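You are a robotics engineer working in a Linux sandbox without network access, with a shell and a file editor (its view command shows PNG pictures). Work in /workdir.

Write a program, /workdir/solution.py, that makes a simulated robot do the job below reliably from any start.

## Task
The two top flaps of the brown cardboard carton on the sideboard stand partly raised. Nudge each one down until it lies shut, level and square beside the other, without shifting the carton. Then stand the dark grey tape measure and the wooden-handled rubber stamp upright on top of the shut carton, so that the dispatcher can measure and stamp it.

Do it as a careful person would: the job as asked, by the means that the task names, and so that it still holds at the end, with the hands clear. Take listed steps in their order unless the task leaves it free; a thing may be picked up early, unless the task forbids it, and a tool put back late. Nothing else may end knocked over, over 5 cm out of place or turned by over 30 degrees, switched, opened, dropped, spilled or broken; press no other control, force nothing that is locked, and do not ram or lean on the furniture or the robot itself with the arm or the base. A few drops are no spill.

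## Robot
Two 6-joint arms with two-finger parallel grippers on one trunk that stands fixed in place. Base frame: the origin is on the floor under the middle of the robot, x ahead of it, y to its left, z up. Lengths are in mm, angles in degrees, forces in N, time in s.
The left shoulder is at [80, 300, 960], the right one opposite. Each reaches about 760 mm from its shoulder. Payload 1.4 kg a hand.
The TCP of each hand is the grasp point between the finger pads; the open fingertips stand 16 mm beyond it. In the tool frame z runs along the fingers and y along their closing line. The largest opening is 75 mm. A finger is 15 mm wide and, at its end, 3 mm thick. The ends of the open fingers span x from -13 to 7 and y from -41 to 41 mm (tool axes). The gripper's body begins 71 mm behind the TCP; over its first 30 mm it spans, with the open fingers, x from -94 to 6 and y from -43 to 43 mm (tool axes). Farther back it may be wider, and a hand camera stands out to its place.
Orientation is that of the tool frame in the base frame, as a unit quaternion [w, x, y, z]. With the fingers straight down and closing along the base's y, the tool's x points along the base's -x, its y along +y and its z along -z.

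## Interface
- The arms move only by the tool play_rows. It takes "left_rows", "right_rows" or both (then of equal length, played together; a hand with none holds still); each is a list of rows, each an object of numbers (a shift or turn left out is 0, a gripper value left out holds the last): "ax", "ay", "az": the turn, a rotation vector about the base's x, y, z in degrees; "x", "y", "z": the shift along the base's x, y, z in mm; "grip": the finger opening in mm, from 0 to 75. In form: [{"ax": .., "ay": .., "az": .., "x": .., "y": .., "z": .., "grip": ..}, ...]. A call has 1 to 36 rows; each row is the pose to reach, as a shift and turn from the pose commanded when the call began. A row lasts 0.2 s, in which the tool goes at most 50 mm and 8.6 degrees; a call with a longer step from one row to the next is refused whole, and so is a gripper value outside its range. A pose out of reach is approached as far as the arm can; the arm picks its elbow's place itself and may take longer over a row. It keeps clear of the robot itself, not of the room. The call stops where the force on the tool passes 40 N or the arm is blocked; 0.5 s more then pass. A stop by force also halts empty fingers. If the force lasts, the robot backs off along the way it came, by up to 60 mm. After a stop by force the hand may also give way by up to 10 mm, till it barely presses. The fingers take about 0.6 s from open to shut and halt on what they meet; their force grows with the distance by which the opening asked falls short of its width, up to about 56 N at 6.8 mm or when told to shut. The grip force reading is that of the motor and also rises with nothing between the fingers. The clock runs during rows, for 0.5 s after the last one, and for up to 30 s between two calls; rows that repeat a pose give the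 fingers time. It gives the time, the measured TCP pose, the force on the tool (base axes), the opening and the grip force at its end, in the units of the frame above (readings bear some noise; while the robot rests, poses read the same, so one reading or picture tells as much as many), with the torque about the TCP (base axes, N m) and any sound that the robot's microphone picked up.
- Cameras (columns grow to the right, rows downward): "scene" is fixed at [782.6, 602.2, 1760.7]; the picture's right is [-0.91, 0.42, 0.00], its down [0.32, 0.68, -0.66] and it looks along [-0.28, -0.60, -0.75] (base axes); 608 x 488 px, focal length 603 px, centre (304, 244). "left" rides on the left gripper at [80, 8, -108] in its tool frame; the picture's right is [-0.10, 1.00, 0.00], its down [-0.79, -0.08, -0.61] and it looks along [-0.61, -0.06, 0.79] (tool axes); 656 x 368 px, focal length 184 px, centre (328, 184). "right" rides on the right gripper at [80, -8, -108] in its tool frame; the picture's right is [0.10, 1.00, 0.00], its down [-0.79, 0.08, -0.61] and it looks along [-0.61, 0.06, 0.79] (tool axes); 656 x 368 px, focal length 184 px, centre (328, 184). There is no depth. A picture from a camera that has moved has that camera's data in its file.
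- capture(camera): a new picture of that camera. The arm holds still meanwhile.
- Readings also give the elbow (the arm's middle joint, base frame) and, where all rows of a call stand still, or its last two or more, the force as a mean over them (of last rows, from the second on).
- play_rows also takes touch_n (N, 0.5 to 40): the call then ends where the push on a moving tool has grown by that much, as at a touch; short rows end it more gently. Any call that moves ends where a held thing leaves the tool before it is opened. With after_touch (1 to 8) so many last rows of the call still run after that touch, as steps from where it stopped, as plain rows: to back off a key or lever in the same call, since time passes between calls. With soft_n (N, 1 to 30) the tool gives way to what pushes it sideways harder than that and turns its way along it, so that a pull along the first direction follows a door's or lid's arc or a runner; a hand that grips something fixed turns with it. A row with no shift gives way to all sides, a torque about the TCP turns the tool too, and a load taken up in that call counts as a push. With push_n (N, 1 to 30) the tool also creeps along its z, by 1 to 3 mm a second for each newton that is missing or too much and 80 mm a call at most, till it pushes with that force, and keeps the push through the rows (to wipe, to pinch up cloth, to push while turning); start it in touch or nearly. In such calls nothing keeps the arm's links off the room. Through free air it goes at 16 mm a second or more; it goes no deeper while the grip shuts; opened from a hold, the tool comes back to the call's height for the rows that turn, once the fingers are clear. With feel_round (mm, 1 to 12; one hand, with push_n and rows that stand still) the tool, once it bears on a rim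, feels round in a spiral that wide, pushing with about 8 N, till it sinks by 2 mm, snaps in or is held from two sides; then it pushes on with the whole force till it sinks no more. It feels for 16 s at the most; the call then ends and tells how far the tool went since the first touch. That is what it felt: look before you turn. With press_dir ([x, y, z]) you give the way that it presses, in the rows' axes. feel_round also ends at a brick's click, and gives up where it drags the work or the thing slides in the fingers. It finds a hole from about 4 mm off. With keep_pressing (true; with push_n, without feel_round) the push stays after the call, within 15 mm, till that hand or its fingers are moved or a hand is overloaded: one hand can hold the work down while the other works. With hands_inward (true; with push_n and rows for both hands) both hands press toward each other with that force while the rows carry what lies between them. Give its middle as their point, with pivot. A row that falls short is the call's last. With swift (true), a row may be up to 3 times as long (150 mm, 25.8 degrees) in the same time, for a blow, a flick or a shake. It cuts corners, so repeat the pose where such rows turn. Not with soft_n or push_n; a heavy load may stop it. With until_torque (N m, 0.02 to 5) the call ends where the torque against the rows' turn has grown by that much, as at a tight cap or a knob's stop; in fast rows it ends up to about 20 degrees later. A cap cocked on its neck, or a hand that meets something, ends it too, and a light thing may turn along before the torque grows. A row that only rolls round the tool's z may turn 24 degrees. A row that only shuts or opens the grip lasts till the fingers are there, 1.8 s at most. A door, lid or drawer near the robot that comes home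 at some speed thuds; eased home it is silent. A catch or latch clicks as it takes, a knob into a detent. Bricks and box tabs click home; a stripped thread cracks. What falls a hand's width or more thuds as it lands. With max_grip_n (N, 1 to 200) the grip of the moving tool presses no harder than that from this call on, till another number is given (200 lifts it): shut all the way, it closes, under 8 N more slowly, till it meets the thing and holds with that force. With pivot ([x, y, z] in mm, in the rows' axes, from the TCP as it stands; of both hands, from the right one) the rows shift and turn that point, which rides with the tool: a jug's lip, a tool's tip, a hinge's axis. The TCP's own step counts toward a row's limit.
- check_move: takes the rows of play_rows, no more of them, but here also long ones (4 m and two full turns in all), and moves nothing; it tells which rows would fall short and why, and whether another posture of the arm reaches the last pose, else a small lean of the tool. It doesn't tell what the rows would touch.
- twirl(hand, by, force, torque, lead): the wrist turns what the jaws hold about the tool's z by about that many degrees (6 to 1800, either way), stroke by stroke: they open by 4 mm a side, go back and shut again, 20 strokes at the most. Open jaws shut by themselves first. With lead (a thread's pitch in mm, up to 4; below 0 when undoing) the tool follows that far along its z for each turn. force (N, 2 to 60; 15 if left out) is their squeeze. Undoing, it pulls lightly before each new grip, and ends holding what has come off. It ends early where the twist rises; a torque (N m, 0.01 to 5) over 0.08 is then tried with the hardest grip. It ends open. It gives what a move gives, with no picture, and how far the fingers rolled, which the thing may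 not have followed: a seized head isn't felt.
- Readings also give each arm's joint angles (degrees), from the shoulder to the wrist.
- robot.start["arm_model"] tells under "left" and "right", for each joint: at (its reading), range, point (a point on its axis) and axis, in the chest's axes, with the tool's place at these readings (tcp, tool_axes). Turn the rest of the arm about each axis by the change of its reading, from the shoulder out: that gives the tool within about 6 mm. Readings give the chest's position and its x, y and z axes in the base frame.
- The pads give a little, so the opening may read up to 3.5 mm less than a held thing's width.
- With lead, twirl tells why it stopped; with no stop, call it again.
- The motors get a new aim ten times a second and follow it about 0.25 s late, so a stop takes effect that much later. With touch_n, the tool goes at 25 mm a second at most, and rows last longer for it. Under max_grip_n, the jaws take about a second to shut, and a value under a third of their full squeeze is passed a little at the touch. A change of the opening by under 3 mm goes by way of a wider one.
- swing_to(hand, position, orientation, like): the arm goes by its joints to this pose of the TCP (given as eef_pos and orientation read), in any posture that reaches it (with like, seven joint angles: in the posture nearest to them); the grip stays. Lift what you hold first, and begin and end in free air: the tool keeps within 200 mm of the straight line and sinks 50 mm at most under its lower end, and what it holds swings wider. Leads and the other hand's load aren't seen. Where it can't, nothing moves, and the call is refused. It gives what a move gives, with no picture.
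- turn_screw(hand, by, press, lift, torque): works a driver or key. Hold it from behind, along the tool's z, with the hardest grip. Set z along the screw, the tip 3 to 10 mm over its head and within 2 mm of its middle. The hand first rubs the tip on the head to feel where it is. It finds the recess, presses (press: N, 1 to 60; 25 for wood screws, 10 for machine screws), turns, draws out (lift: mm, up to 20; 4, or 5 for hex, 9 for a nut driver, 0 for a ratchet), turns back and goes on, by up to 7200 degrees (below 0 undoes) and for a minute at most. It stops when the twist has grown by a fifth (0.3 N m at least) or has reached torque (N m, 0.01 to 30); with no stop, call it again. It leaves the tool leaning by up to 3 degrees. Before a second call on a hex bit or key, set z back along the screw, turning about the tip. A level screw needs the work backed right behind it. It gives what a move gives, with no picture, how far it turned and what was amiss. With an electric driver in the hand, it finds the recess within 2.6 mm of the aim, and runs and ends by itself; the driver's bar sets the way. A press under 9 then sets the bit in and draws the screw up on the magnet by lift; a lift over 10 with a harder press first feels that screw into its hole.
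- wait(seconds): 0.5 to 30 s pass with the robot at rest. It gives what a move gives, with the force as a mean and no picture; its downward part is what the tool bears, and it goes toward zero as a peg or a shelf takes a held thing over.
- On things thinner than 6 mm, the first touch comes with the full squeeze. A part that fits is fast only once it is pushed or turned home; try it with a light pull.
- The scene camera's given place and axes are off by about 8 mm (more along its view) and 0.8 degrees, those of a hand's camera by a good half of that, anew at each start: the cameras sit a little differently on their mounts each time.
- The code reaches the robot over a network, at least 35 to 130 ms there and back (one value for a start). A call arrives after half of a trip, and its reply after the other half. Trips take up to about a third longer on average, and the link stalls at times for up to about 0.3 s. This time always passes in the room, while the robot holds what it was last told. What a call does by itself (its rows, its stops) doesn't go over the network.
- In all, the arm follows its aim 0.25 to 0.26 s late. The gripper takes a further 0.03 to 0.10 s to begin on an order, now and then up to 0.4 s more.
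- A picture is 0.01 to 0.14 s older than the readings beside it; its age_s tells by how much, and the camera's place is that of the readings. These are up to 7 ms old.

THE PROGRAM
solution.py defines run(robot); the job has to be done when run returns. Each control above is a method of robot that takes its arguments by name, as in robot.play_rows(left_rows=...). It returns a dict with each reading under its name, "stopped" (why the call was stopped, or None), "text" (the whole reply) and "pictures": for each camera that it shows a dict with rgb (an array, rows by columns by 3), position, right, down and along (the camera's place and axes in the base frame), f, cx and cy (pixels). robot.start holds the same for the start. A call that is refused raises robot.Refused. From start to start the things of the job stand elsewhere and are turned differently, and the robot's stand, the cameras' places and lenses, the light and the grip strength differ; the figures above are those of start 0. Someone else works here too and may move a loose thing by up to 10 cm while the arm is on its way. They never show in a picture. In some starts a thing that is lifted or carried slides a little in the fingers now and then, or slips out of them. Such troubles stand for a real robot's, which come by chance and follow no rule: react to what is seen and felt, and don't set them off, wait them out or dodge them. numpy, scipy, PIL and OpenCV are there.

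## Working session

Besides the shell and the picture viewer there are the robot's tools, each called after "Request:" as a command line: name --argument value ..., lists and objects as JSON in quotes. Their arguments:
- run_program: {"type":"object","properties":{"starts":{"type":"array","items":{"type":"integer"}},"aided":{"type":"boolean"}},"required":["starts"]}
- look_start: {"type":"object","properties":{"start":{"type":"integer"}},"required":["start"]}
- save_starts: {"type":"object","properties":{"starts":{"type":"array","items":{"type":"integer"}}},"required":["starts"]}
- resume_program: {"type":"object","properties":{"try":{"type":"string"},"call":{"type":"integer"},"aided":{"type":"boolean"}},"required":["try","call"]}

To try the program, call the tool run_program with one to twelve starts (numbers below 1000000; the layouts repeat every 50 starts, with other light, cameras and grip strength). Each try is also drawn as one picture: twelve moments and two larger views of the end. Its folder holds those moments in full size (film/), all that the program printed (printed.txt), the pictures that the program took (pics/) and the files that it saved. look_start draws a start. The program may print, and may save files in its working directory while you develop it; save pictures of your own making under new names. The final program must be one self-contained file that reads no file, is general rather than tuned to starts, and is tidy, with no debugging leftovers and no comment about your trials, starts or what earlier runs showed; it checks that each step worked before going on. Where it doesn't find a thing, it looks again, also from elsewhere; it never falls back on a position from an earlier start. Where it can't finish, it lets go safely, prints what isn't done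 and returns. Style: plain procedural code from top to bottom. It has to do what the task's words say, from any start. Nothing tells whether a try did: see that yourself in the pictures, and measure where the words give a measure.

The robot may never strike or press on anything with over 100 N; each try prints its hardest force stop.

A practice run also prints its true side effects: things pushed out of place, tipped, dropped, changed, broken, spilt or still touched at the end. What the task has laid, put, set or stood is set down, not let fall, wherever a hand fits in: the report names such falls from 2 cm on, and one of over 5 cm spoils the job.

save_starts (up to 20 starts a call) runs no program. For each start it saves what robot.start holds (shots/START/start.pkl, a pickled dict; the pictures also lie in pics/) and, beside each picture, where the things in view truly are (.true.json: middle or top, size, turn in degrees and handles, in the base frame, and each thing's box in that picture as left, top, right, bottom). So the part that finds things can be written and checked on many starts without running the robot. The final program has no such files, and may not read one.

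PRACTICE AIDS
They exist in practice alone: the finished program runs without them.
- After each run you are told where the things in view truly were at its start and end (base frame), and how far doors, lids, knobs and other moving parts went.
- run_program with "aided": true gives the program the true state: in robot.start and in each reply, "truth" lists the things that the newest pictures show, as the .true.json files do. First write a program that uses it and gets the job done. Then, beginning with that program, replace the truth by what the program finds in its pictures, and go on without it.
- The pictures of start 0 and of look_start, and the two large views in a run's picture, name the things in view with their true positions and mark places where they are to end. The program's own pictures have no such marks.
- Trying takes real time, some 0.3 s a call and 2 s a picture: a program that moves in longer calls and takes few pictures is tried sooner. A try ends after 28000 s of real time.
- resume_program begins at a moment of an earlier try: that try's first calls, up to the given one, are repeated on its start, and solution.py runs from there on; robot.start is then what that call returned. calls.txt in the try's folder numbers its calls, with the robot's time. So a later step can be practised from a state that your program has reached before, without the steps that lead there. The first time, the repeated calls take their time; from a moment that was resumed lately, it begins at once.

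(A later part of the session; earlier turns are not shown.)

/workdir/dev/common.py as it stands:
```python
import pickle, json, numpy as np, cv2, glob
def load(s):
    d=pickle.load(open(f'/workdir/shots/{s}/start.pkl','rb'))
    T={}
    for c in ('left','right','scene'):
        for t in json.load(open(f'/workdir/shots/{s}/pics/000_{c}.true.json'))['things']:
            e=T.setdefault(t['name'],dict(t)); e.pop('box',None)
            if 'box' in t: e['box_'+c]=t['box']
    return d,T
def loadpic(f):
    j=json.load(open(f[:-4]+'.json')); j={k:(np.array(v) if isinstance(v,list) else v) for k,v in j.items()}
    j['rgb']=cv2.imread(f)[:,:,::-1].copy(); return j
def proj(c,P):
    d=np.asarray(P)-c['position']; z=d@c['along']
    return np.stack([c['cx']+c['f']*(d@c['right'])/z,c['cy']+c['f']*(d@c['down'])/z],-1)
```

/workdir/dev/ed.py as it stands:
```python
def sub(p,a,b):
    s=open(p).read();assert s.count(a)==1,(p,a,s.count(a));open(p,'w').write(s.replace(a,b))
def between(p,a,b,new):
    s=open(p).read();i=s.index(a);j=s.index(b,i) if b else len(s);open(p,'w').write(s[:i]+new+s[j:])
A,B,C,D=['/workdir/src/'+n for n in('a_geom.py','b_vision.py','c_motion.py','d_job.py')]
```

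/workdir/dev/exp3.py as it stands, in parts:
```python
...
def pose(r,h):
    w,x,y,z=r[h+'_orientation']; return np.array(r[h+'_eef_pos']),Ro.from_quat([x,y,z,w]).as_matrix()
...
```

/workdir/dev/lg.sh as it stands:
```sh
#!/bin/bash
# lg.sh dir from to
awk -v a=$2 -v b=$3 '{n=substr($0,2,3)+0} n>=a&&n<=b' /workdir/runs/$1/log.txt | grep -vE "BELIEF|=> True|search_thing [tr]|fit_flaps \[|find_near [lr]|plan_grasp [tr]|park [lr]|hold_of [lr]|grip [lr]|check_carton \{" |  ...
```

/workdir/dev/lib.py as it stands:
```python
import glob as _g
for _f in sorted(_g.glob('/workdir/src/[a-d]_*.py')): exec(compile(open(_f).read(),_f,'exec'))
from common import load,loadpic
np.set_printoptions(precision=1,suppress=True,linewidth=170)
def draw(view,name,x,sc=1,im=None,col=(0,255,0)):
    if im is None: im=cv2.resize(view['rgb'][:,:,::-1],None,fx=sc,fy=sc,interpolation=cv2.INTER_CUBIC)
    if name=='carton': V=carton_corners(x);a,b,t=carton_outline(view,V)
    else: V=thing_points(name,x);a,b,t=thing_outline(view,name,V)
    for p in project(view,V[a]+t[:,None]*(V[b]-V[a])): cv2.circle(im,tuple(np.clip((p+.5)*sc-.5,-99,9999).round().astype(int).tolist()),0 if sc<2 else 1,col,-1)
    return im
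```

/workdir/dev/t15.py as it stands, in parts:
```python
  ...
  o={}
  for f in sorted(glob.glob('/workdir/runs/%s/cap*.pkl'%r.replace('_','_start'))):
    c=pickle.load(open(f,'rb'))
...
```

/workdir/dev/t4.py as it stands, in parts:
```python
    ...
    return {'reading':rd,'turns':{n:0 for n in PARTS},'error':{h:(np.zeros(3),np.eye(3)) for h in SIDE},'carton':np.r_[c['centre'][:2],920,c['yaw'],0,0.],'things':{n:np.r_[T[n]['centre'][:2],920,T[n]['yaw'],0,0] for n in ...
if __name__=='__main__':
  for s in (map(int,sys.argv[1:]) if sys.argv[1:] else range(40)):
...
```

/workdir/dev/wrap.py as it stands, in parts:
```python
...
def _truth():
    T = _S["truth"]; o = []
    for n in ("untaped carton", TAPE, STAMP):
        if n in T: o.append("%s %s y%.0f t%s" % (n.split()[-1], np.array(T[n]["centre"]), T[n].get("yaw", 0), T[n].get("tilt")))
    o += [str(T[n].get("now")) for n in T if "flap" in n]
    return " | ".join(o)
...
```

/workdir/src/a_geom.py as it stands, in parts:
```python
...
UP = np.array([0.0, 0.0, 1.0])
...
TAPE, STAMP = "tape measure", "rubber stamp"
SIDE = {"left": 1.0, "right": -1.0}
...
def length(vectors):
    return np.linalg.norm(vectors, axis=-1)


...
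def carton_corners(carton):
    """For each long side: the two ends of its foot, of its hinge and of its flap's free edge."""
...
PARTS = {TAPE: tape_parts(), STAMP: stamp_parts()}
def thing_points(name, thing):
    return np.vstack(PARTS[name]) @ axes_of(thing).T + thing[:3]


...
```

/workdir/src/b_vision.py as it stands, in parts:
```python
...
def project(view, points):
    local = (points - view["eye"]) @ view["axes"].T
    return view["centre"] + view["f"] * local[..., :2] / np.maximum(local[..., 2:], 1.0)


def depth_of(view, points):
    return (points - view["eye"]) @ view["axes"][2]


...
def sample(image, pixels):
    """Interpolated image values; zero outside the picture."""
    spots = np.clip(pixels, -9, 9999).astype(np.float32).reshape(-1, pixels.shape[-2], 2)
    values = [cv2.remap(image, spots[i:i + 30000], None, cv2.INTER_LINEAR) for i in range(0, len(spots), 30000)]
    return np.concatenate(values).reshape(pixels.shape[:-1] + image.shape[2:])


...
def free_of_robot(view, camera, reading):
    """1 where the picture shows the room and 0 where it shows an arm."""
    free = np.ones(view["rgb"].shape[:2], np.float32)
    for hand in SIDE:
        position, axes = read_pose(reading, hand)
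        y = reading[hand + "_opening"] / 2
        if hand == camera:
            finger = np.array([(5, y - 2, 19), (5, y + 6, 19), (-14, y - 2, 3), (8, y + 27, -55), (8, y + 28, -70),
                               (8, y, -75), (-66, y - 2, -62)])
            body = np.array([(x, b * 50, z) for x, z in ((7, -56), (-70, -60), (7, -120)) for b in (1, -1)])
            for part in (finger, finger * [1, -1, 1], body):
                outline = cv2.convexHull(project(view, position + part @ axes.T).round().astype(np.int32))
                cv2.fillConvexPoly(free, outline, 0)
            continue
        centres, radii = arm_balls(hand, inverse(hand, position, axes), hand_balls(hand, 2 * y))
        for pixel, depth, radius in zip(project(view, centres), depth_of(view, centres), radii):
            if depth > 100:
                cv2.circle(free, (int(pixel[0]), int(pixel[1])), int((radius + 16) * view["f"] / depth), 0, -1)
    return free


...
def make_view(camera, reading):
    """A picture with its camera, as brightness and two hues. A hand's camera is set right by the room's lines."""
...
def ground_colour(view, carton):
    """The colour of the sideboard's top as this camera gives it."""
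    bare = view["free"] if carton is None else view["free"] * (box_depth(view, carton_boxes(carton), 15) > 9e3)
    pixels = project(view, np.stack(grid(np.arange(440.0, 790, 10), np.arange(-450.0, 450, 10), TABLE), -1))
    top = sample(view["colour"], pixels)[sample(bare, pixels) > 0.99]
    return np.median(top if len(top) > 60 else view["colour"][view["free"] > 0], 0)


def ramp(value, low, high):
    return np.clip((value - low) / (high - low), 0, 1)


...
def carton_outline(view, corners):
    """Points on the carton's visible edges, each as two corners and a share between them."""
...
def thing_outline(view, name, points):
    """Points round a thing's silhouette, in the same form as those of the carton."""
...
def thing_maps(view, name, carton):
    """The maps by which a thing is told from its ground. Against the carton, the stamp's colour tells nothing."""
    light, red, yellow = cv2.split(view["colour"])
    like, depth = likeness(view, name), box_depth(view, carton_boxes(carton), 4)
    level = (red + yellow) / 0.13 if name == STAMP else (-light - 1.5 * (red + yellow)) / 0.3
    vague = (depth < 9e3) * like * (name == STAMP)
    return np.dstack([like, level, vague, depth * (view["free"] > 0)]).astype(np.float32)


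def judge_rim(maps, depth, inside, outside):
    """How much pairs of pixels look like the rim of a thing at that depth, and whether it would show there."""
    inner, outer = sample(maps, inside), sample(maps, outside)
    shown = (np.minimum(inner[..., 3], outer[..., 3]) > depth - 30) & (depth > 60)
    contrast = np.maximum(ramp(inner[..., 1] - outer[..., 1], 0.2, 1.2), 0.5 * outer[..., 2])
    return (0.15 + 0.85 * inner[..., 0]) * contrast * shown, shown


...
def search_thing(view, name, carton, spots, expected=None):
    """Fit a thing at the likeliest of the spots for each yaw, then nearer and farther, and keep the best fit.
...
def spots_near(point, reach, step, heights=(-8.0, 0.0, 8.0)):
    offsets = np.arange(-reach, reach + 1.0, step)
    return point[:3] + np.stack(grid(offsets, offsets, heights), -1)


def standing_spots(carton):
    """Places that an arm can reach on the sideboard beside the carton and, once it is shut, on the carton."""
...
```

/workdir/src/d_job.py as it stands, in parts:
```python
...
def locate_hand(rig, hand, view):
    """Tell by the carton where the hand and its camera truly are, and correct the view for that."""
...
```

```bash
cd /workdir && python3 dev/sum.py $(ls -dv runs/011*) | sed -E 's/ g[0-9]+//g; s/011_start//'; dev/lg.sh 011_start13 8 16 | grep '\. [lr]'; dev/lg.sh 011_start654333 70 110 | grep -E "search_thing|capture|error|HELD" | cut -c1-125 | head -32
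```

```text
13 !raise_hand@0 !raise_hand@0 [ .50 .83 .00 .76 .77 .00 .83 ] [ .81 .52 .85 .51 .80 .85 .87 .80 .50 ] F *11 F *24 .89 .80 nc39 .74 A:r/75/T <me@56 -27 149 130 -22 0> .78 .71 .67 .67 A:l/75/T <st@81 -68 -296 130 -31 0> .57 .68 .39 !find_near@86 ANEW@86 [ .59 .59 .32 .59 .59 .32 .50 .28 .22 .50 .28 .22 .43 .39 .24 .43 .39 .24 ]
18 !raise_hand@1 !raise_hand@2 [ .96 .85 .84 .86 .96 .84 .84 .95 .85 ] [ .79 .52 .89 .51 .78 .90 .90 .79 .51 ] F *13 F *23 .88 .87 .72 A:r/75/F <me@52 12 -1 0 315 0> .86 .83 .83 .73 A:r/75/T <me@76 47 239 130 -335 0> .75 .74 .71 .69 A:l/75/T nc90 <st@91 10 -206 177 -21 7> <st@99 0 -5 -47 0 -7> .39 !find_near@100 ANEW@100 [ .50 .00 .48 .37 .46 .39 .23 .46 .39 .23 .55 .00 .51 .55 .00 .51 ] .70 .55
30 !raise_hand@1 !raise_hand@2 [ .93 .91 .87 .91 .91 .88 .89 .93 .89 ] [ .91 .75 .69 .79 .91 .70 .70 .91 .77 ] F nc10 *11 F nc22 *26 .84 .80 .70 A:r/75/T nc45 <me@46 54 236 138 -23 3> <me@54 5 10 -8 -2 -3> nc55 .80 .92 .83 .69 A:l/75/T <st@78 22 -217 130 -18 0> .70 .54 !find_near@82 ANEW@82 [ .69 .40 .00 .54 .61 .58 .00 .81 .39 .28 .58 .53 .51 .58 .53 .51 ] .58
38 !raise_hand@0 !raise_hand@0 [ .27 .90 .00 .89 .89 .00 .90 ] [ .85 .00 .88 .56 .00 .56 .88 .85 .00 ] F F *28 .86 .85 .79 A:r/75/T <me@58 142 156 130 -11 0> .73 .86 .83 .77 A:l/75/T nc73 <st@74 -214 -310 187 -42 4> <st@84 -11 -9 -57 2 -4> .68 .88 .43
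50 !raise_hand@0 !raise_hand@0 [ .88 .92 .47 .93 .88 .47 .47 ] [ .88 .67 .71 .67 .88 .70 .71 .87 .68 ] F *12 F *26 .89 nc36 .74 nc39 .67 A:r/75/T <me@56 45 235 130 -251 0> .71 .85 .82 .72 A:l/75/T <st@80 49 -216 130 -25 0> .65 .80 .36 !find_near@85 ANEW@85 [ .44 .47 .00 .43 .47 .00 .72 .38 .27 .72 .38 .27 .38 .29 ]
1003 !raise_hand@0 !raise_hand@0 [ .60 .00 .00 .70 .00 .77 .78 .00 .70 ] [ .92 .00 .56 .29 .47 .92 .00 ] F *12 F *25 .84 .73 .78 A:r/75/F <me@53 41 -26 0 -340 0> .86 .83 .84 .80 A:r/75/T <me@80 -180 108 130 16 0> .71 .89 .85 .77 A:l/75/T <st@104 -2 -267 130 -33 0> .68 .85 .58
5011 !raise_hand@0 !raise_hand@0 [ .49 .90 .00 .84 .84 .00 .89 ] [ .90 .55 .88 .55 .89 .89 .90 .89 .54 ] F *13 F .73 .69 .67 A:r/75/T <me@57 -45 209 130 -268 0> .76 .86 .80 .75 A:l/75/T <st@81 176 -159 130 -16 0> .71 .78 .37 !find_near@86 ANEW@86 [ .27 .30 .35 .23 .35 .38 !] [ .56 .00 .32 .56 .00 .32 .27 .22 .36 .38 ]
20004 !raise_hand@0 !raise_hand@0 [ .81 .90 .85 .91 .81 .85 .85 .81 .90 ] [ .75 .62 .90 .62 .75 .89 .90 .75 .62 ] F *9 F nc19 *20 .95 .84 .79 A:l/75/T <me@49 204 263 130 25 0> .79 .54 .60 .50 A:l/75/F <st@72 -25 11 0 0 0> .64 .76 .70 .71 A:l/75/T <st@94 80 -215 130 -18 0> .58 .77 .40
98712 !raise_hand@0 !raise_hand@0 [ .33 .88 .00 .73 .73 .00 .87 ] [ .90 .00 .75 .55 .00 .00 .75 .90 .00 ] F *13 F *27 .79 .79 .81 A:r/75/T <me@56 -65 199 130 93 0> .80 .87 .75 .67 A:l/75/T <st@79 -53 -144 130 -28 0> .61 .71 .29 !find_near@84 ANEW@84 [ .29 .25 .55 .39 .29 .55 .39 .29 .39 .34 ]
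345607 !raise_hand@1 !raise_hand@2 [ .84 .93 .74 .94 .82 .73 .73 .82 .92 ] [ .85 .72 .59 .73 .84 .57 .60 .85 .73 ] F *14 F *28 .88 .88 .84 A:r/75/F <me@56 -42 -12 0 47 0> .87 .81 .78 .72 A:r/75/T <me@77 61 159 130 50 0> .78 .76 .73 .66 A:l/75/T <st@101 146 -163 130 -15 0> .65 .87 .51
654333 !raise_hand@0 !raise_hand@0 [ .83 .90 .86 .90 .83 .86 .87 .82 .91 ] [ .73 .56 .86 .58 .73 .86 .86 .73 .56 ] F F *24 .89 .68 .67 A:r/75/T <me@51 177 82 130 56 0> .81 .81 .74 .65 A:l/75/T <st@76 140 -283 130 -23 0> .39 !find_near@77 ANEW@77 [ .43 .37 .00 .43 .37 .00 .38 .45 .40 .00 .40 .00 .31 .40 .00 .31 ] !plan_grasp@83 A:None ANEW@83 [ .42 .39 .00 .42 .39 .00 .43 .40 .00 .43 .40 .00 .37 .30 ] !plan_grasp@87 A:None ANEW@87 [ .42 .40 .00 .42 .40 .00 .41 .40 .00 .41 .40 .00 .40 .00 .31 .37 ] !plan_grasp@91 A:None ANEW@91 [ .42 .42 .00 .42 .42 .00 .37 .37 .38 .37 ] !plan_grasp@95 A:None ANEW@95 [ .43 .41 .00 .43 .41 .00 .44 .37 .00 .44 .37 .00 .38 .37 ] !plan_grasp@99 A:None ANEW@99 [ .42 .41 .00 .42 .41 .00 .44 .40 .00 .44 .40 .00 .39 .37 ] !plan_grasp@103 A:None ANEW@103 [ .41 .47 .00 .41 .47 .00 .40 .41 .00 .40 .41 .00 .40 .37 ] .85 !plan_grasp@111 A:None ANEW@111 [ .43 .43 .00 .43 .43 .00 .37 .38 .41 .00 .31 .36 ] !plan_grasp@117 A:None ANEW@117 [ .41 .37 .00 .41 .37 .00 .39 .39 .38 .29 ] !plan_grasp@121 A:None ANEW@121 [ .41 .40 .00 .41 .40 .00 .43 .39 .00 .43 .39 .00 .40 .00 .01 .30 ] !plan_grasp@125 A:None ANEW@125 [ .43 .37 .00 .43 .37 .00 .37 .43 .39 .00 .40 .29 ] !plan_grasp@129 A:None ANEW@129 [ .44 .39 .00 .44 .39 .00 .44 .40 .00 .43 .39 .00 .39 .29 ] !plan_grasp@133 A:None ANEW@133 [ .43 .40 .00 .43 .40 .00 .41 .40 .00 .41 .40 .00 .39 .29 ] !plan_grasp@137 A:None ANEW@137 [ .43 .40 .00 .43 .40 .00 .41 .42 .00 .41 .42 .00 .40 .00 .01 .37 ] .86
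777709 !raise_hand@0 !raise_hand@0 [ .77 .96 .86 .96 .74 .86 .86 .74 .95 ] [ .66 .00 .70 .26 .71 .64 .00 ] F *13 F *25 .87 .85 nc37 .81 nc40 .77 A:r/75/T <me@57 29 207 130 68 0> .74 .79 .75 .67 A:l/75/T <st@81 -55 -185 130 -18 0> .60 .73 .27 !find_near@86 ANEW@86 [ .42 .00 .00 .61 .00 .00 .35 .44 .08 .27 .48 .23 .24 .38 ]
9 . r 11 -> [ 581.7 -32.1 1086.3] A(h27 t56 r-95) F [4.9 3.5 2.6] o 74.9 [7.4, 34.8]
10 . r 7 -> [ 581.7 -32.4 1082.8] A(h27 t56 r-95) F [3.6 3.1 2.1] o 74.9 [2.7, 34.8]
11 . r 7 -> [ 583. -31.7 1080.7] A(h27 t57 r-95) F [2.9 2.3 2.6] o 74.9 ['heard: thud'] [-0.0, 34.8]
12 . r 7 -> [ 583.4 -31.2 1080.5] A(h27 t58 r-95) F [4.1 2.8 3.5] o 74.9 [-0.0, 34.8]
13 . r 7 -> [ 584. -30.9 1080.1] A(h27 t58 r-95) F [3.3 3.4 3.8] o 74.9 [-0.0, 34.7]
14 . r 2 -> [ 582.7 -31.5 1080.6] A(h27 t58 r-95) F [-4.8 -2.4 -3.6] o 74.9 [-0.0, 34.7]
15 . r 6 -> [ 578.5 -32.2 1171. ] A(h27 t57 r-95) F [-8.2 -6.5 -7.8] o 74.9 [-0.0, 34.7]
16 . r 19 -> [ 342.8 -298.9 1149.4] A(h-0 t38 r-1) F [2.6 1.7 4.1] o 74.9 [-0.0, 34.7]
70 . l 4 -> [ 643.6 17.3 1122.2] A(h-25 t73 r1) F [ 7.7 -2.6 2.5] o 29.7 HELD [28. 5. 11.] z1092 t8
71 . l 4 -> [ 643.6 16.6 1122. ] A(h-25 t74 r1) F [ 7.3 -2.3 2.9] o 29.7 HELD [28. 6. 11.] z1092 t9
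72 . l 4 -> [ 643.6 16.8 1122. ] A(h-25 t75 r1) F [ 6.9 -3.5 3.2] o 29.7 HELD [28. 6. 11.] z1092 t9
73 . l 2 -> [ 640. 18.3 1127.9] A(h-25 t74 r1) F [-9.4 5.1 -5.7] o 29.7 HELD [27. 6. 10.] z1099 t9
77 capture 'left'} pic 19
77 error ([ 4. 5.8 -12.6], R[0.4 2.5 0.5])
77 search_thing => ([ 651.6 19.3 1059.6 95.9], [-0. 0. 0.], 0.39, -31.82)
80 capture 'scene'} pic 20
81 capture 'left'} pic 21
81 error ([ 1.6 2.3 -7.2], R[-1.4 1.7 -0. ])
82 capture 'right'} pic 22
82 error ([ 3.2 -3.2 1.5], R[-2.5 0.3 1.9])
83 capture 'scene'} pic 23
83 search_thing => ([585.7 -16.5 929.4 83.9], [-0. -0. -0.], 0.43, -9.48)
83 search_thing => ([591.5 -21.3 930.8 89.9], [-0. 0. 0.], 0.37, -15.54)
83 search_thing => ([585.7 -16.5 929.4 83.9], [0. 0. 0.], 0.00, -6.00)
83 search_thing => ([585.7 -16.5 929.4 83.9], [-0. -0. -0.], 0.43, -9.48)
83 search_thing => ([591.5 -21.3 930.8 89.9], [-0. 0. 0.], 0.37, -15.54)
83 search_thing => ([585.7 -16.5 929.4 83.9], [0. 0. 0.], 0.00, -6.00)
83 search_thing => ([589.2 -78.3 930.4 85.2], [-0. 0. 0.], 0.38, -12.05)
83 search_thing => ([590.6 -84. 929.7 88.8], [0. 0. 0.], 0.45, -3.66)
83 search_thing => ([587.3 -76. 926.9 86.5], [-0. -0. -0.], 0.40, -12.32)
83 search_thing => ([590.6 -84. 929.7 88.8], [0. 0. 0.], 0.00, 0.00)
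83 search_thing => ([ 635.2 64.5 1043. -2.9], [ 0. -0. -0.], 0.40, -21.81)
83 search_thing => ([ 635.2 64.5 1043. -2.9], [0. 0. 0.], 0.00, 0.00)
83 search_thing => ([ 623.3 72.8 1036. 24.9], [-0. 0. 0.], 0.31, -14.79)
83 search_thing => ([ 635.2 64.5 1043. -2.9], [ 0. -0. -0.], 0.40, -21.81)
83 search_thing => ([ 635.2 64.5 1043. -2.9], [0. 0. 0.], 0.00, 0.00)
83 search_thing => ([ 623.3 72.8 1036. 24.9], [-0. 0. 0.], 0.31, -14.79)
84 capture 'scene'} pic 24
85 capture 'left'} pic 25
85 error ([ 0.8 1.5 -3.4], R[-1.6 1.8 -0.1])
```

```bash
cd /workdir && for r in 38 5011 654333; do dev/lg.sh 011_start$r 8 28 | grep '\. [lr]' | sed -E "s/.* o [0-9.]+ //; s/\['heard: thud'\] /*/" | tr '\n' ' '; echo; done; cd dev; cat > ds.py <<'EOF'
from lib import *
import pickle,glob
def getview(f,grounds):
    c=pickle.load(open(f,'rb'));rig=c['rig'];cam=c['camera'];x=rig.get('carton')
    if x is None: return None
    v=make_view(cam,c['reading'])
    if cam not in grounds: grounds[cam]=ground_colour(v,x)
    v['ground']=grounds[cam]
    if x[4:].max()>6: return None
    if cam=='scene': v.update(rig['scene'] if 'scene' in rig else rig['cameras']['scene'])
    else: locate_hand(rig,cam,v)
    T=c['truth'];off=np.r_[x[:2]-T['untaped carton']['centre'][:2],0]
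    th={n:np.r_[np.array(T[n]['centre'])+off-UP*(33 if n==TAPE else 39),T[n]['yaw']] for n in PARTS}
    held=min(c['reading'][h+'_opening'] for h in SIDE)<45
    return dict(id=f[14:-4].replace('start','').replace('cap',''),view=v,carton=x,things=th,held=held,cam=cam)
def do(d):
    g={};out=[]
    for f in sorted(glob.glob(d+'/cap*.pkl'))[:30]:
        r=getview(f,g)
        if r and not r['held']: out.append(r)
    return out
if __name__=='__main__':
    from multiprocessing import Pool
    cv2.setNumThreads(1)
    with Pool(2) as p: R=sum(p.map(do,sorted(glob.glob('/workdir/runs/009_*')+glob.glob('/workdir/runs/011_*'))),[])
    import os;os.makedirs('/tmp/ds',exist_ok=True)
    for r in R: pickle.dump(r,open('/tmp/ds/%s.pkl'%r['id'].replace('/','-'),'wb'))
    print(len(R))
EOF
OMP_NUM_THREADS=1 python3 ds.py; df -h /tmp /workdir | tail -2
```

```text
[34.8, 19.9] [34.8, 14.5] [34.8, 9.9] [34.8, 5.0] [34.7, -0.0] [34.7, -0.0] [34.7, -0.0] [34.7, -0.0] [34.7, -0.0] [34.6, -0.0] [34.6, -0.0] [34.6, -0.0] [21.1, -0.0] [17.2, -0.0] [11.1, -0.0] [4.8, -0.0] *[-0.0, -0.0] 
[19.8, 34.8] [15.6, 34.8] [9.7, 34.8] [4.5, 34.8] *[-0.0, 34.7] [-0.0, 34.7] [-0.0, 34.7] [-0.0, 34.7] [-0.0, 34.7] [-0.0, 34.7] [-0.0, 34.7] [-0.0, 34.7] [-0.0, 17.1] [-0.0, 12.4] [-0.0, 7.5] [-0.0, 1.8] [-0.0, -0.0] 
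[34.8, 23.2] [34.8, 17.4] [34.8, 0.6] [34.8, -0.0] [34.7, -0.0] [34.7, -0.0] [34.7, -0.0] [34.7, -0.0] [34.7, -0.0] [34.7, -0.0] [15.6, -0.0] [8.8, -0.0] *[-0.0, -0.0] [-0.0, -0.0] [-0.0, -0.0] [-0.0, -0.0] [-0.0, -0.0] 
363
/dev/vda        252G  5.0G   77G   7% /
/dev/vda        252G  5.0G   77G   7% /
```

```bash
cd /workdir/dev; cat > t16.py <<'EOF'
from lib import *
import pickle,glob,sys
n=STAMP if sys.argv[1]=='s' else TAPE
def one(f):
    r=pickle.load(open(f,'rb'));v,x,t=r['view'],r['carton'],r['things'][n]
    u=project(v,t[:3]+40*UP);maps=thing_maps(v,n,x);dep=depth_of(v,t[:3]+40*UP)
    if dep<60 or sample(maps,u[None])[0,3]<dep-30: return None
    fit=search_thing(v,n,x,spots_near(t,20,4),t)
    sp=standing_spots(x);w=sp+40*UP-v['eye'];d=t[:3]+40*UP-v['eye']
    sp=sp[length(np.cross(w/length(w)[:,None],d))>75]
    bad=search_thing(v,n,x,sp)
    return r['id'],r['cam']=='scene',t[2]>1000,fit.match,length(fit.pose[:3]-t[:3]),bad.match,bad.pose,fit.pose,dep
if __name__=='__main__':
    from multiprocessing import Pool
    cv2.setNumThreads(1)
    fs=sorted(glob.glob('/tmp/ds/*.pkl'))[::int(sys.argv[2])]
    with Pool(2) as p: R=[r for r in p.map(one,fs) if r]
    pickle.dump(R,open('/tmp/R.pkl','wb'))
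    for sc in (0,1):
        for top in (0,1):
            S=[r for r in R if r[1]==sc and r[2]==top]
            a=np.array([r[3:6] for r in S]);np.set_printoptions(precision=2)
            print('scene' if sc else 'hand','top' if top else 'table',len(S),'true',np.percentile(a[:,0],[0,5,25,50]),'err',np.percentile(a[:,1],[50,90,100]).round(),'false',np.percentile(a[:,2],[50,75,95,100]),'false>true',(a[:,2]>a[:,0]).sum())
EOF
time OMP_NUM_THREADS=1 python3 t16.py s 1; cat > t17.py <<'EOF'
from lib import *
import pickle,sys
n=STAMP if sys.argv[1]=='s' else TAPE
R=pickle.load(open('/tmp/R.pkl','rb'))
def uniq(L,k):
    s=set();o=[]
    for r in L:
        key=(r[0].split('/')[0],r[1])
        if key not in s: s.add(key);o.append(r)
    return o[:k]
ims=[]
for r,bad in [(r,0) for r in uniq(sorted(R,key=lambda r:r[3]),14)]+[(r,1) for r in uniq(sorted(R,key=lambda r:-r[5]),14)]:
    v=pickle.load(open('/tmp/ds/%s.pkl'%r[0].replace('/','-'),'rb'))['view'];x=r[6] if bad else r[7]
    im=draw(v,n,x,4);u=(4*project(v,x[:3]+38*UP)).astype(int);h=int(np.clip(4*65*v['f']/depth_of(v,x[:3]+38*UP),40,400))
    im=cv2.resize(cv2.getRectSubPix(im,(2*h,2*h),tuple(map(float,u))),(190,190),interpolation=cv2.INTER_AREA)
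    if not r[1]: im=im[::-1,::-1].copy()
    cv2.putText(im,'%s %.2f'%(r[0][1:],r[5] if bad else r[3]),(2,12),0,.42,(0,0,255) if bad else (255,0,0),1);ims.append(im)
cv2.imwrite('g.png',np.vstack([np.hstack(ims[i:i+7]) for i in range(0,28,7)]))
EOF
python3 t17.py s
```

```text
hand table 87 true [0.49 0.56 0.7  0.75] err [ 4.  8. 25.] false [0.27 0.32 0.36 0.45] false>true 0
hand top 32 true [0.17 0.42 0.57 0.61] err [ 5.  9. 25.] false [0.25 0.29 0.38 0.48] false>true 1
scene table 33 true [0.6  0.66 0.68 0.74] err [5. 7. 8.] false [0.36 0.39 0.46 0.48] false>true 0
scene top 86 true [0.26 0.29 0.37 0.44] err [ 4.  6. 16.] false [0.38 0.43 0.5  0.57] false>true 31
real	3m26.476s
user	6m28.711s
sys	0m12.238s
```

View /workdir/dev/g.png

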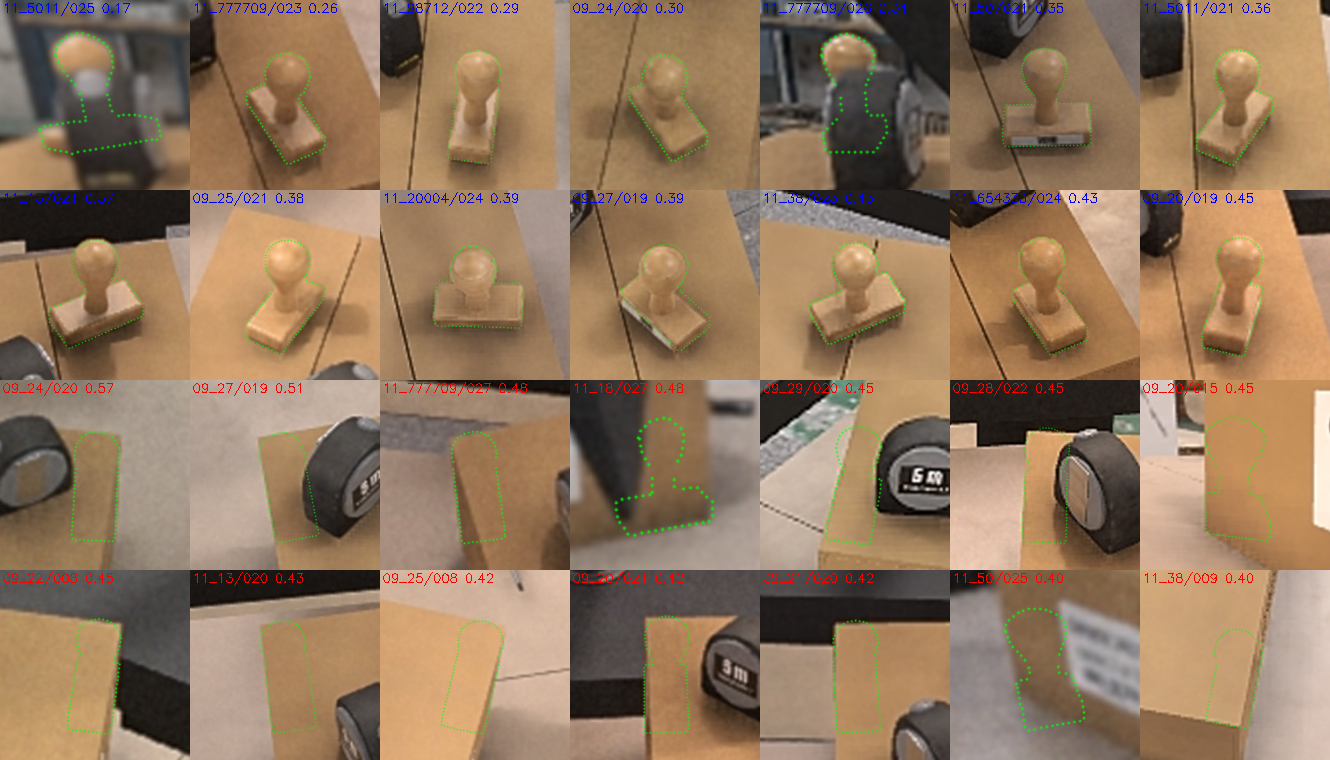

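```bash
cd /workdir/dev; cat > e.py <<'EOF'
from ed import *
sub(B,"np.maximum(ramp(inner[..., 1] - outer[..., 1], 0.2, 1.2), 0.5 * outer[..., 2])","np.maximum(ramp(inner[..., 1] - outer[..., 1], 0.2, 1.2) * (1 - inner[..., 2]), outer[..., 2])")
EOF
python3 e.py;  OMP_NUM_THREADS=1 python3 t16.py s 1; python3 t17.py s
```

```text
hand table 87 true [0.44 0.57 0.7  0.76] err [ 4.  8. 25.] false [0.15 0.24 0.33 0.44] false>true 0
hand top 32 true [0.24 0.38 0.57 0.63] err [ 4. 13. 28.] false [0.18 0.25 0.29 0.35] false>true 0
scene table 33 true [0.61 0.66 0.68 0.74] err [5. 7. 8.] false [0.31 0.35 0.42 0.49] false>true 0
scene top 86 true [0.42 0.52 0.58 0.62] err [ 4.  6. 11.] false [0.33 0.42 0.51 0.53] false>true 0
```

View /workdir/dev/g.png

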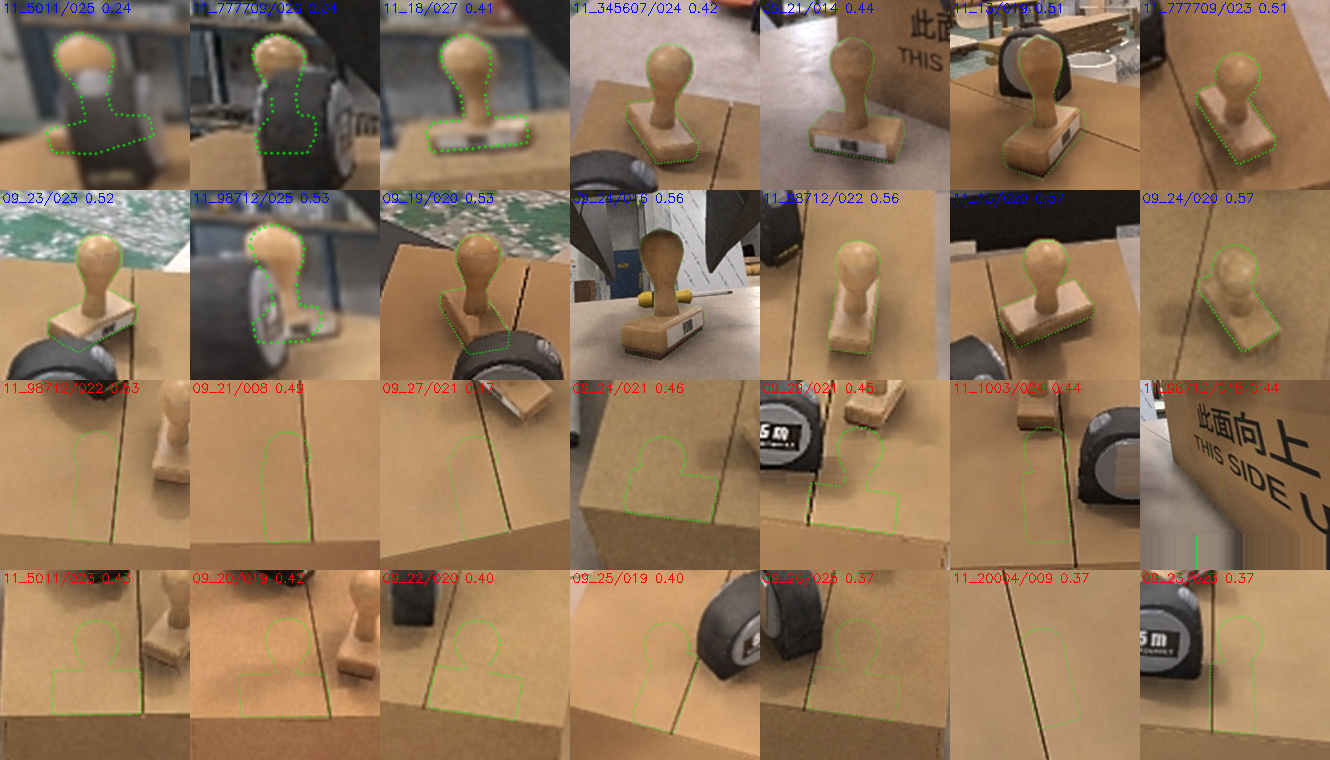

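```bash
cd /workdir/dev; cat > e.py <<'EOF'
from ed import *
sub(B,'''    vague = (depth < 9e3) * like * (name == STAMP)
''','''    vague = (depth < 9e3) * like * (name == STAMP)
    corners = carton_corners(carton)
    a, b, share = carton_outline(view, corners)
    ends = project(view, corners[a] + share[:, None] * (corners[b] - corners[a])).clip(-999, 9999).round()
    same_edge = (a[1:] == a[:-1]) & (b[1:] == b[:-1]) & (np.diff(share) < 0.08)
    cv2.polylines(depth, list(np.stack([ends[:-1], ends[1:]], 1)[same_edge].astype(np.int32)), False, 0, 4)
''')
sub(B,'''    """The maps by which a thing is told from its ground. Against the carton, the stamp's colour tells nothing."""''','''    """The maps by which a thing is told from its ground.

    Against the carton the stamp's colour tells nothing, and the carton's own edges are left out.
    """''')
sub(B,"return (0.15 + 0.85 * inner[..., 0]) * contrast * shown, shown","return np.maximum(0.15 + 0.85 * inner[..., 0], 0.6 * outer[..., 2]) * contrast * shown, shown")
EOF
python3 e.py;  OMP_NUM_THREADS=1 python3 t16.py s 1; python3 t17.py s; cp g.png g1.png; OMP_NUM_THREADS=1 python3 t16.py t 1; python3 t17.py t
```

```text
hand table 85 true [0.47 0.61 0.7  0.76] err [ 4.  8. 25.] false [0.12 0.21 0.37 0.45] false>true 0
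hand top 30 true [0.27 0.44 0.6  0.68] err [ 4.  8. 30.] false [0.14 0.17 0.19 0.25] false>true 0
scene table 33 true [0.61 0.66 0.68 0.74] err [5. 7. 8.] false [0.1  0.11 0.13 0.14] false>true 0
scene top 75 true [0.49 0.56 0.59 0.65] err [ 4.  9. 17.] false [0.15 0.17 0.21 0.25] false>true 0
hand table 89 true [0.64 0.67 0.74 0.8 ] err [ 4.  9. 19.] false [0.39 0.5  0.67 0.74] false>true 1
hand top 78 true [0.4  0.5  0.61 0.67] err [ 5. 13. 30.] false [0.5  0.58 0.67 0.69] false>true 10
scene table 24 true [0.66 0.68 0.76 0.84] err [ 5.  9. 10.] false [0.46 0.52 0.64 0.74] false>true 0
scene top 93 true [0.49 0.51 0.57 0.69] err [ 4.  7. 11.] false [0.48 0.55 0.62 0.74] false>true 10
```

View /workdir/dev/g.png

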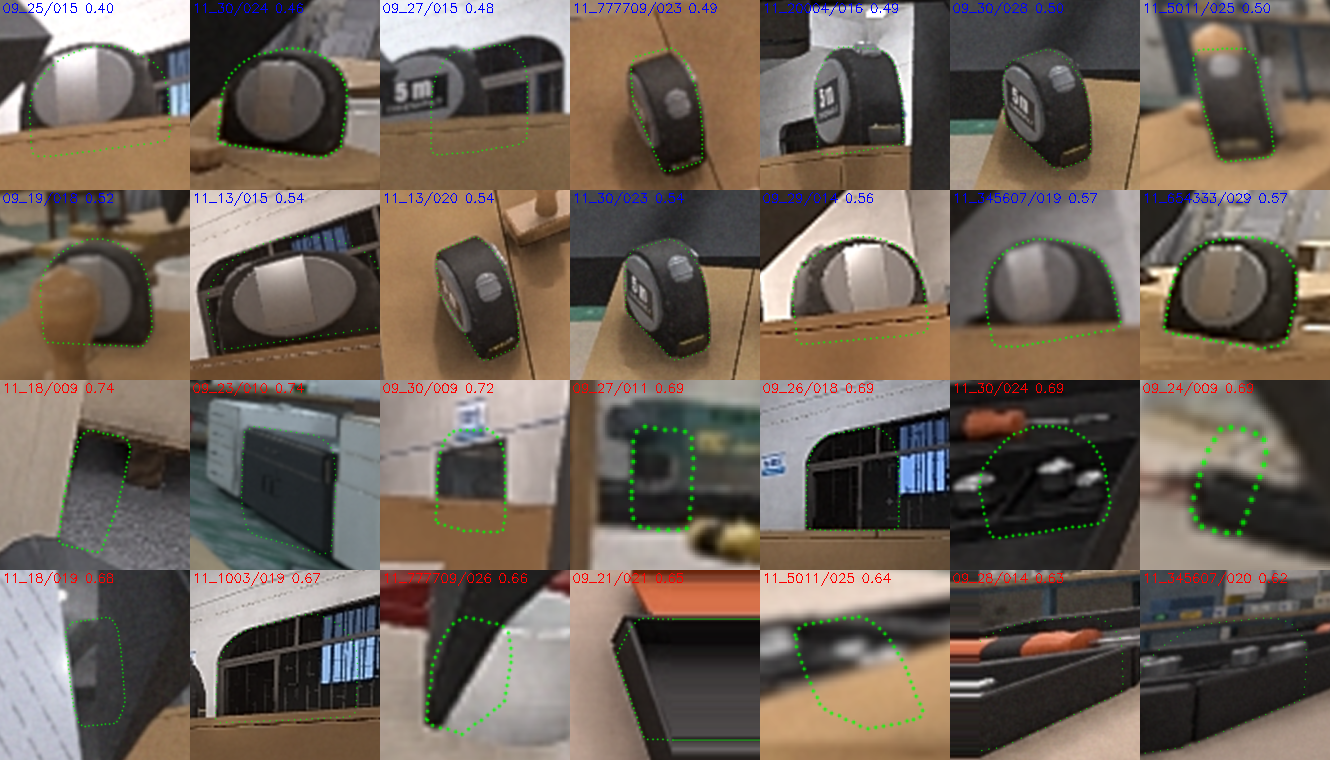

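```bash
cd /workdir/dev; cat > t18.py <<'EOF'
from lib import *
import pickle
np.set_printoptions(precision=2)
for f in ['011_777709-023','011_13-020']:
    r=pickle.load(open('/tmp/ds/%s.pkl'%f,'rb'));v,x,t=r['view'],r['carton'],r['things'][TAPE]
    fit=search_thing(v,TAPE,x,spots_near(t,20,4),t);V=thing_points(TAPE,fit.pose);a,b,s=thing_outline(v,TAPE,V)
    p=project(v,V[a]+s[:,None]*(V[b]-V[a]));c=p.mean(0);d=(p-c)/length(p-c)[:,None]
    for k in (-2,2):
        col=sample(v['colour'],p+k*d)-v['ground'];print(col[::5,0]);print(col[::5,1:].sum(1))
EOF
python3 t18.py
```

```text
[-1.67 -1.56 -1.54 -0.68 -0.75 -0.46 -0.41 -0.64 -0.48 -0.52 -0.41 -0.85 -1.16 -1.32]
[ 0.19  0.35  0.24 -0.1   0.05  0.02 -0.1   0.18  0.2   0.2  -0.14 -0.07 -0.03  0.06]
[-0.74 -1.36 -0.86 -1.   -0.58 -0.49 -0.33 -0.12 -0.18 -0.25 -0.19 -0.26 -0.33 -0.54]
[0.33 0.46 0.28 0.26 0.12 0.28 0.15 0.35 0.35 0.35 0.23 0.25 0.21 0.27]
[-1.38 -1.55 -1.55 -1.41 -0.81 -0.49 -0.65 -1.01 -0.81 -0.8  -0.59 -0.84 -1.22 -1.3 ]
[ 0.27  0.68  0.12  0.01  0.11  0.11  0.22  0.04 -0.02 -0.06 -0.15 -0.12 -0.06  0.12]
[-0.45 -0.81 -0.69 -1.02 -0.76 -0.61 -0.22 -0.13 -0.1  -0.19  0.02 -0.4  -0.58 -0.73]
[ 0.28  0.27  0.27  0.23  0.17  0.33  0.26  0.28  0.3   0.26 -0.08  0.16  0.22  0.37]
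```

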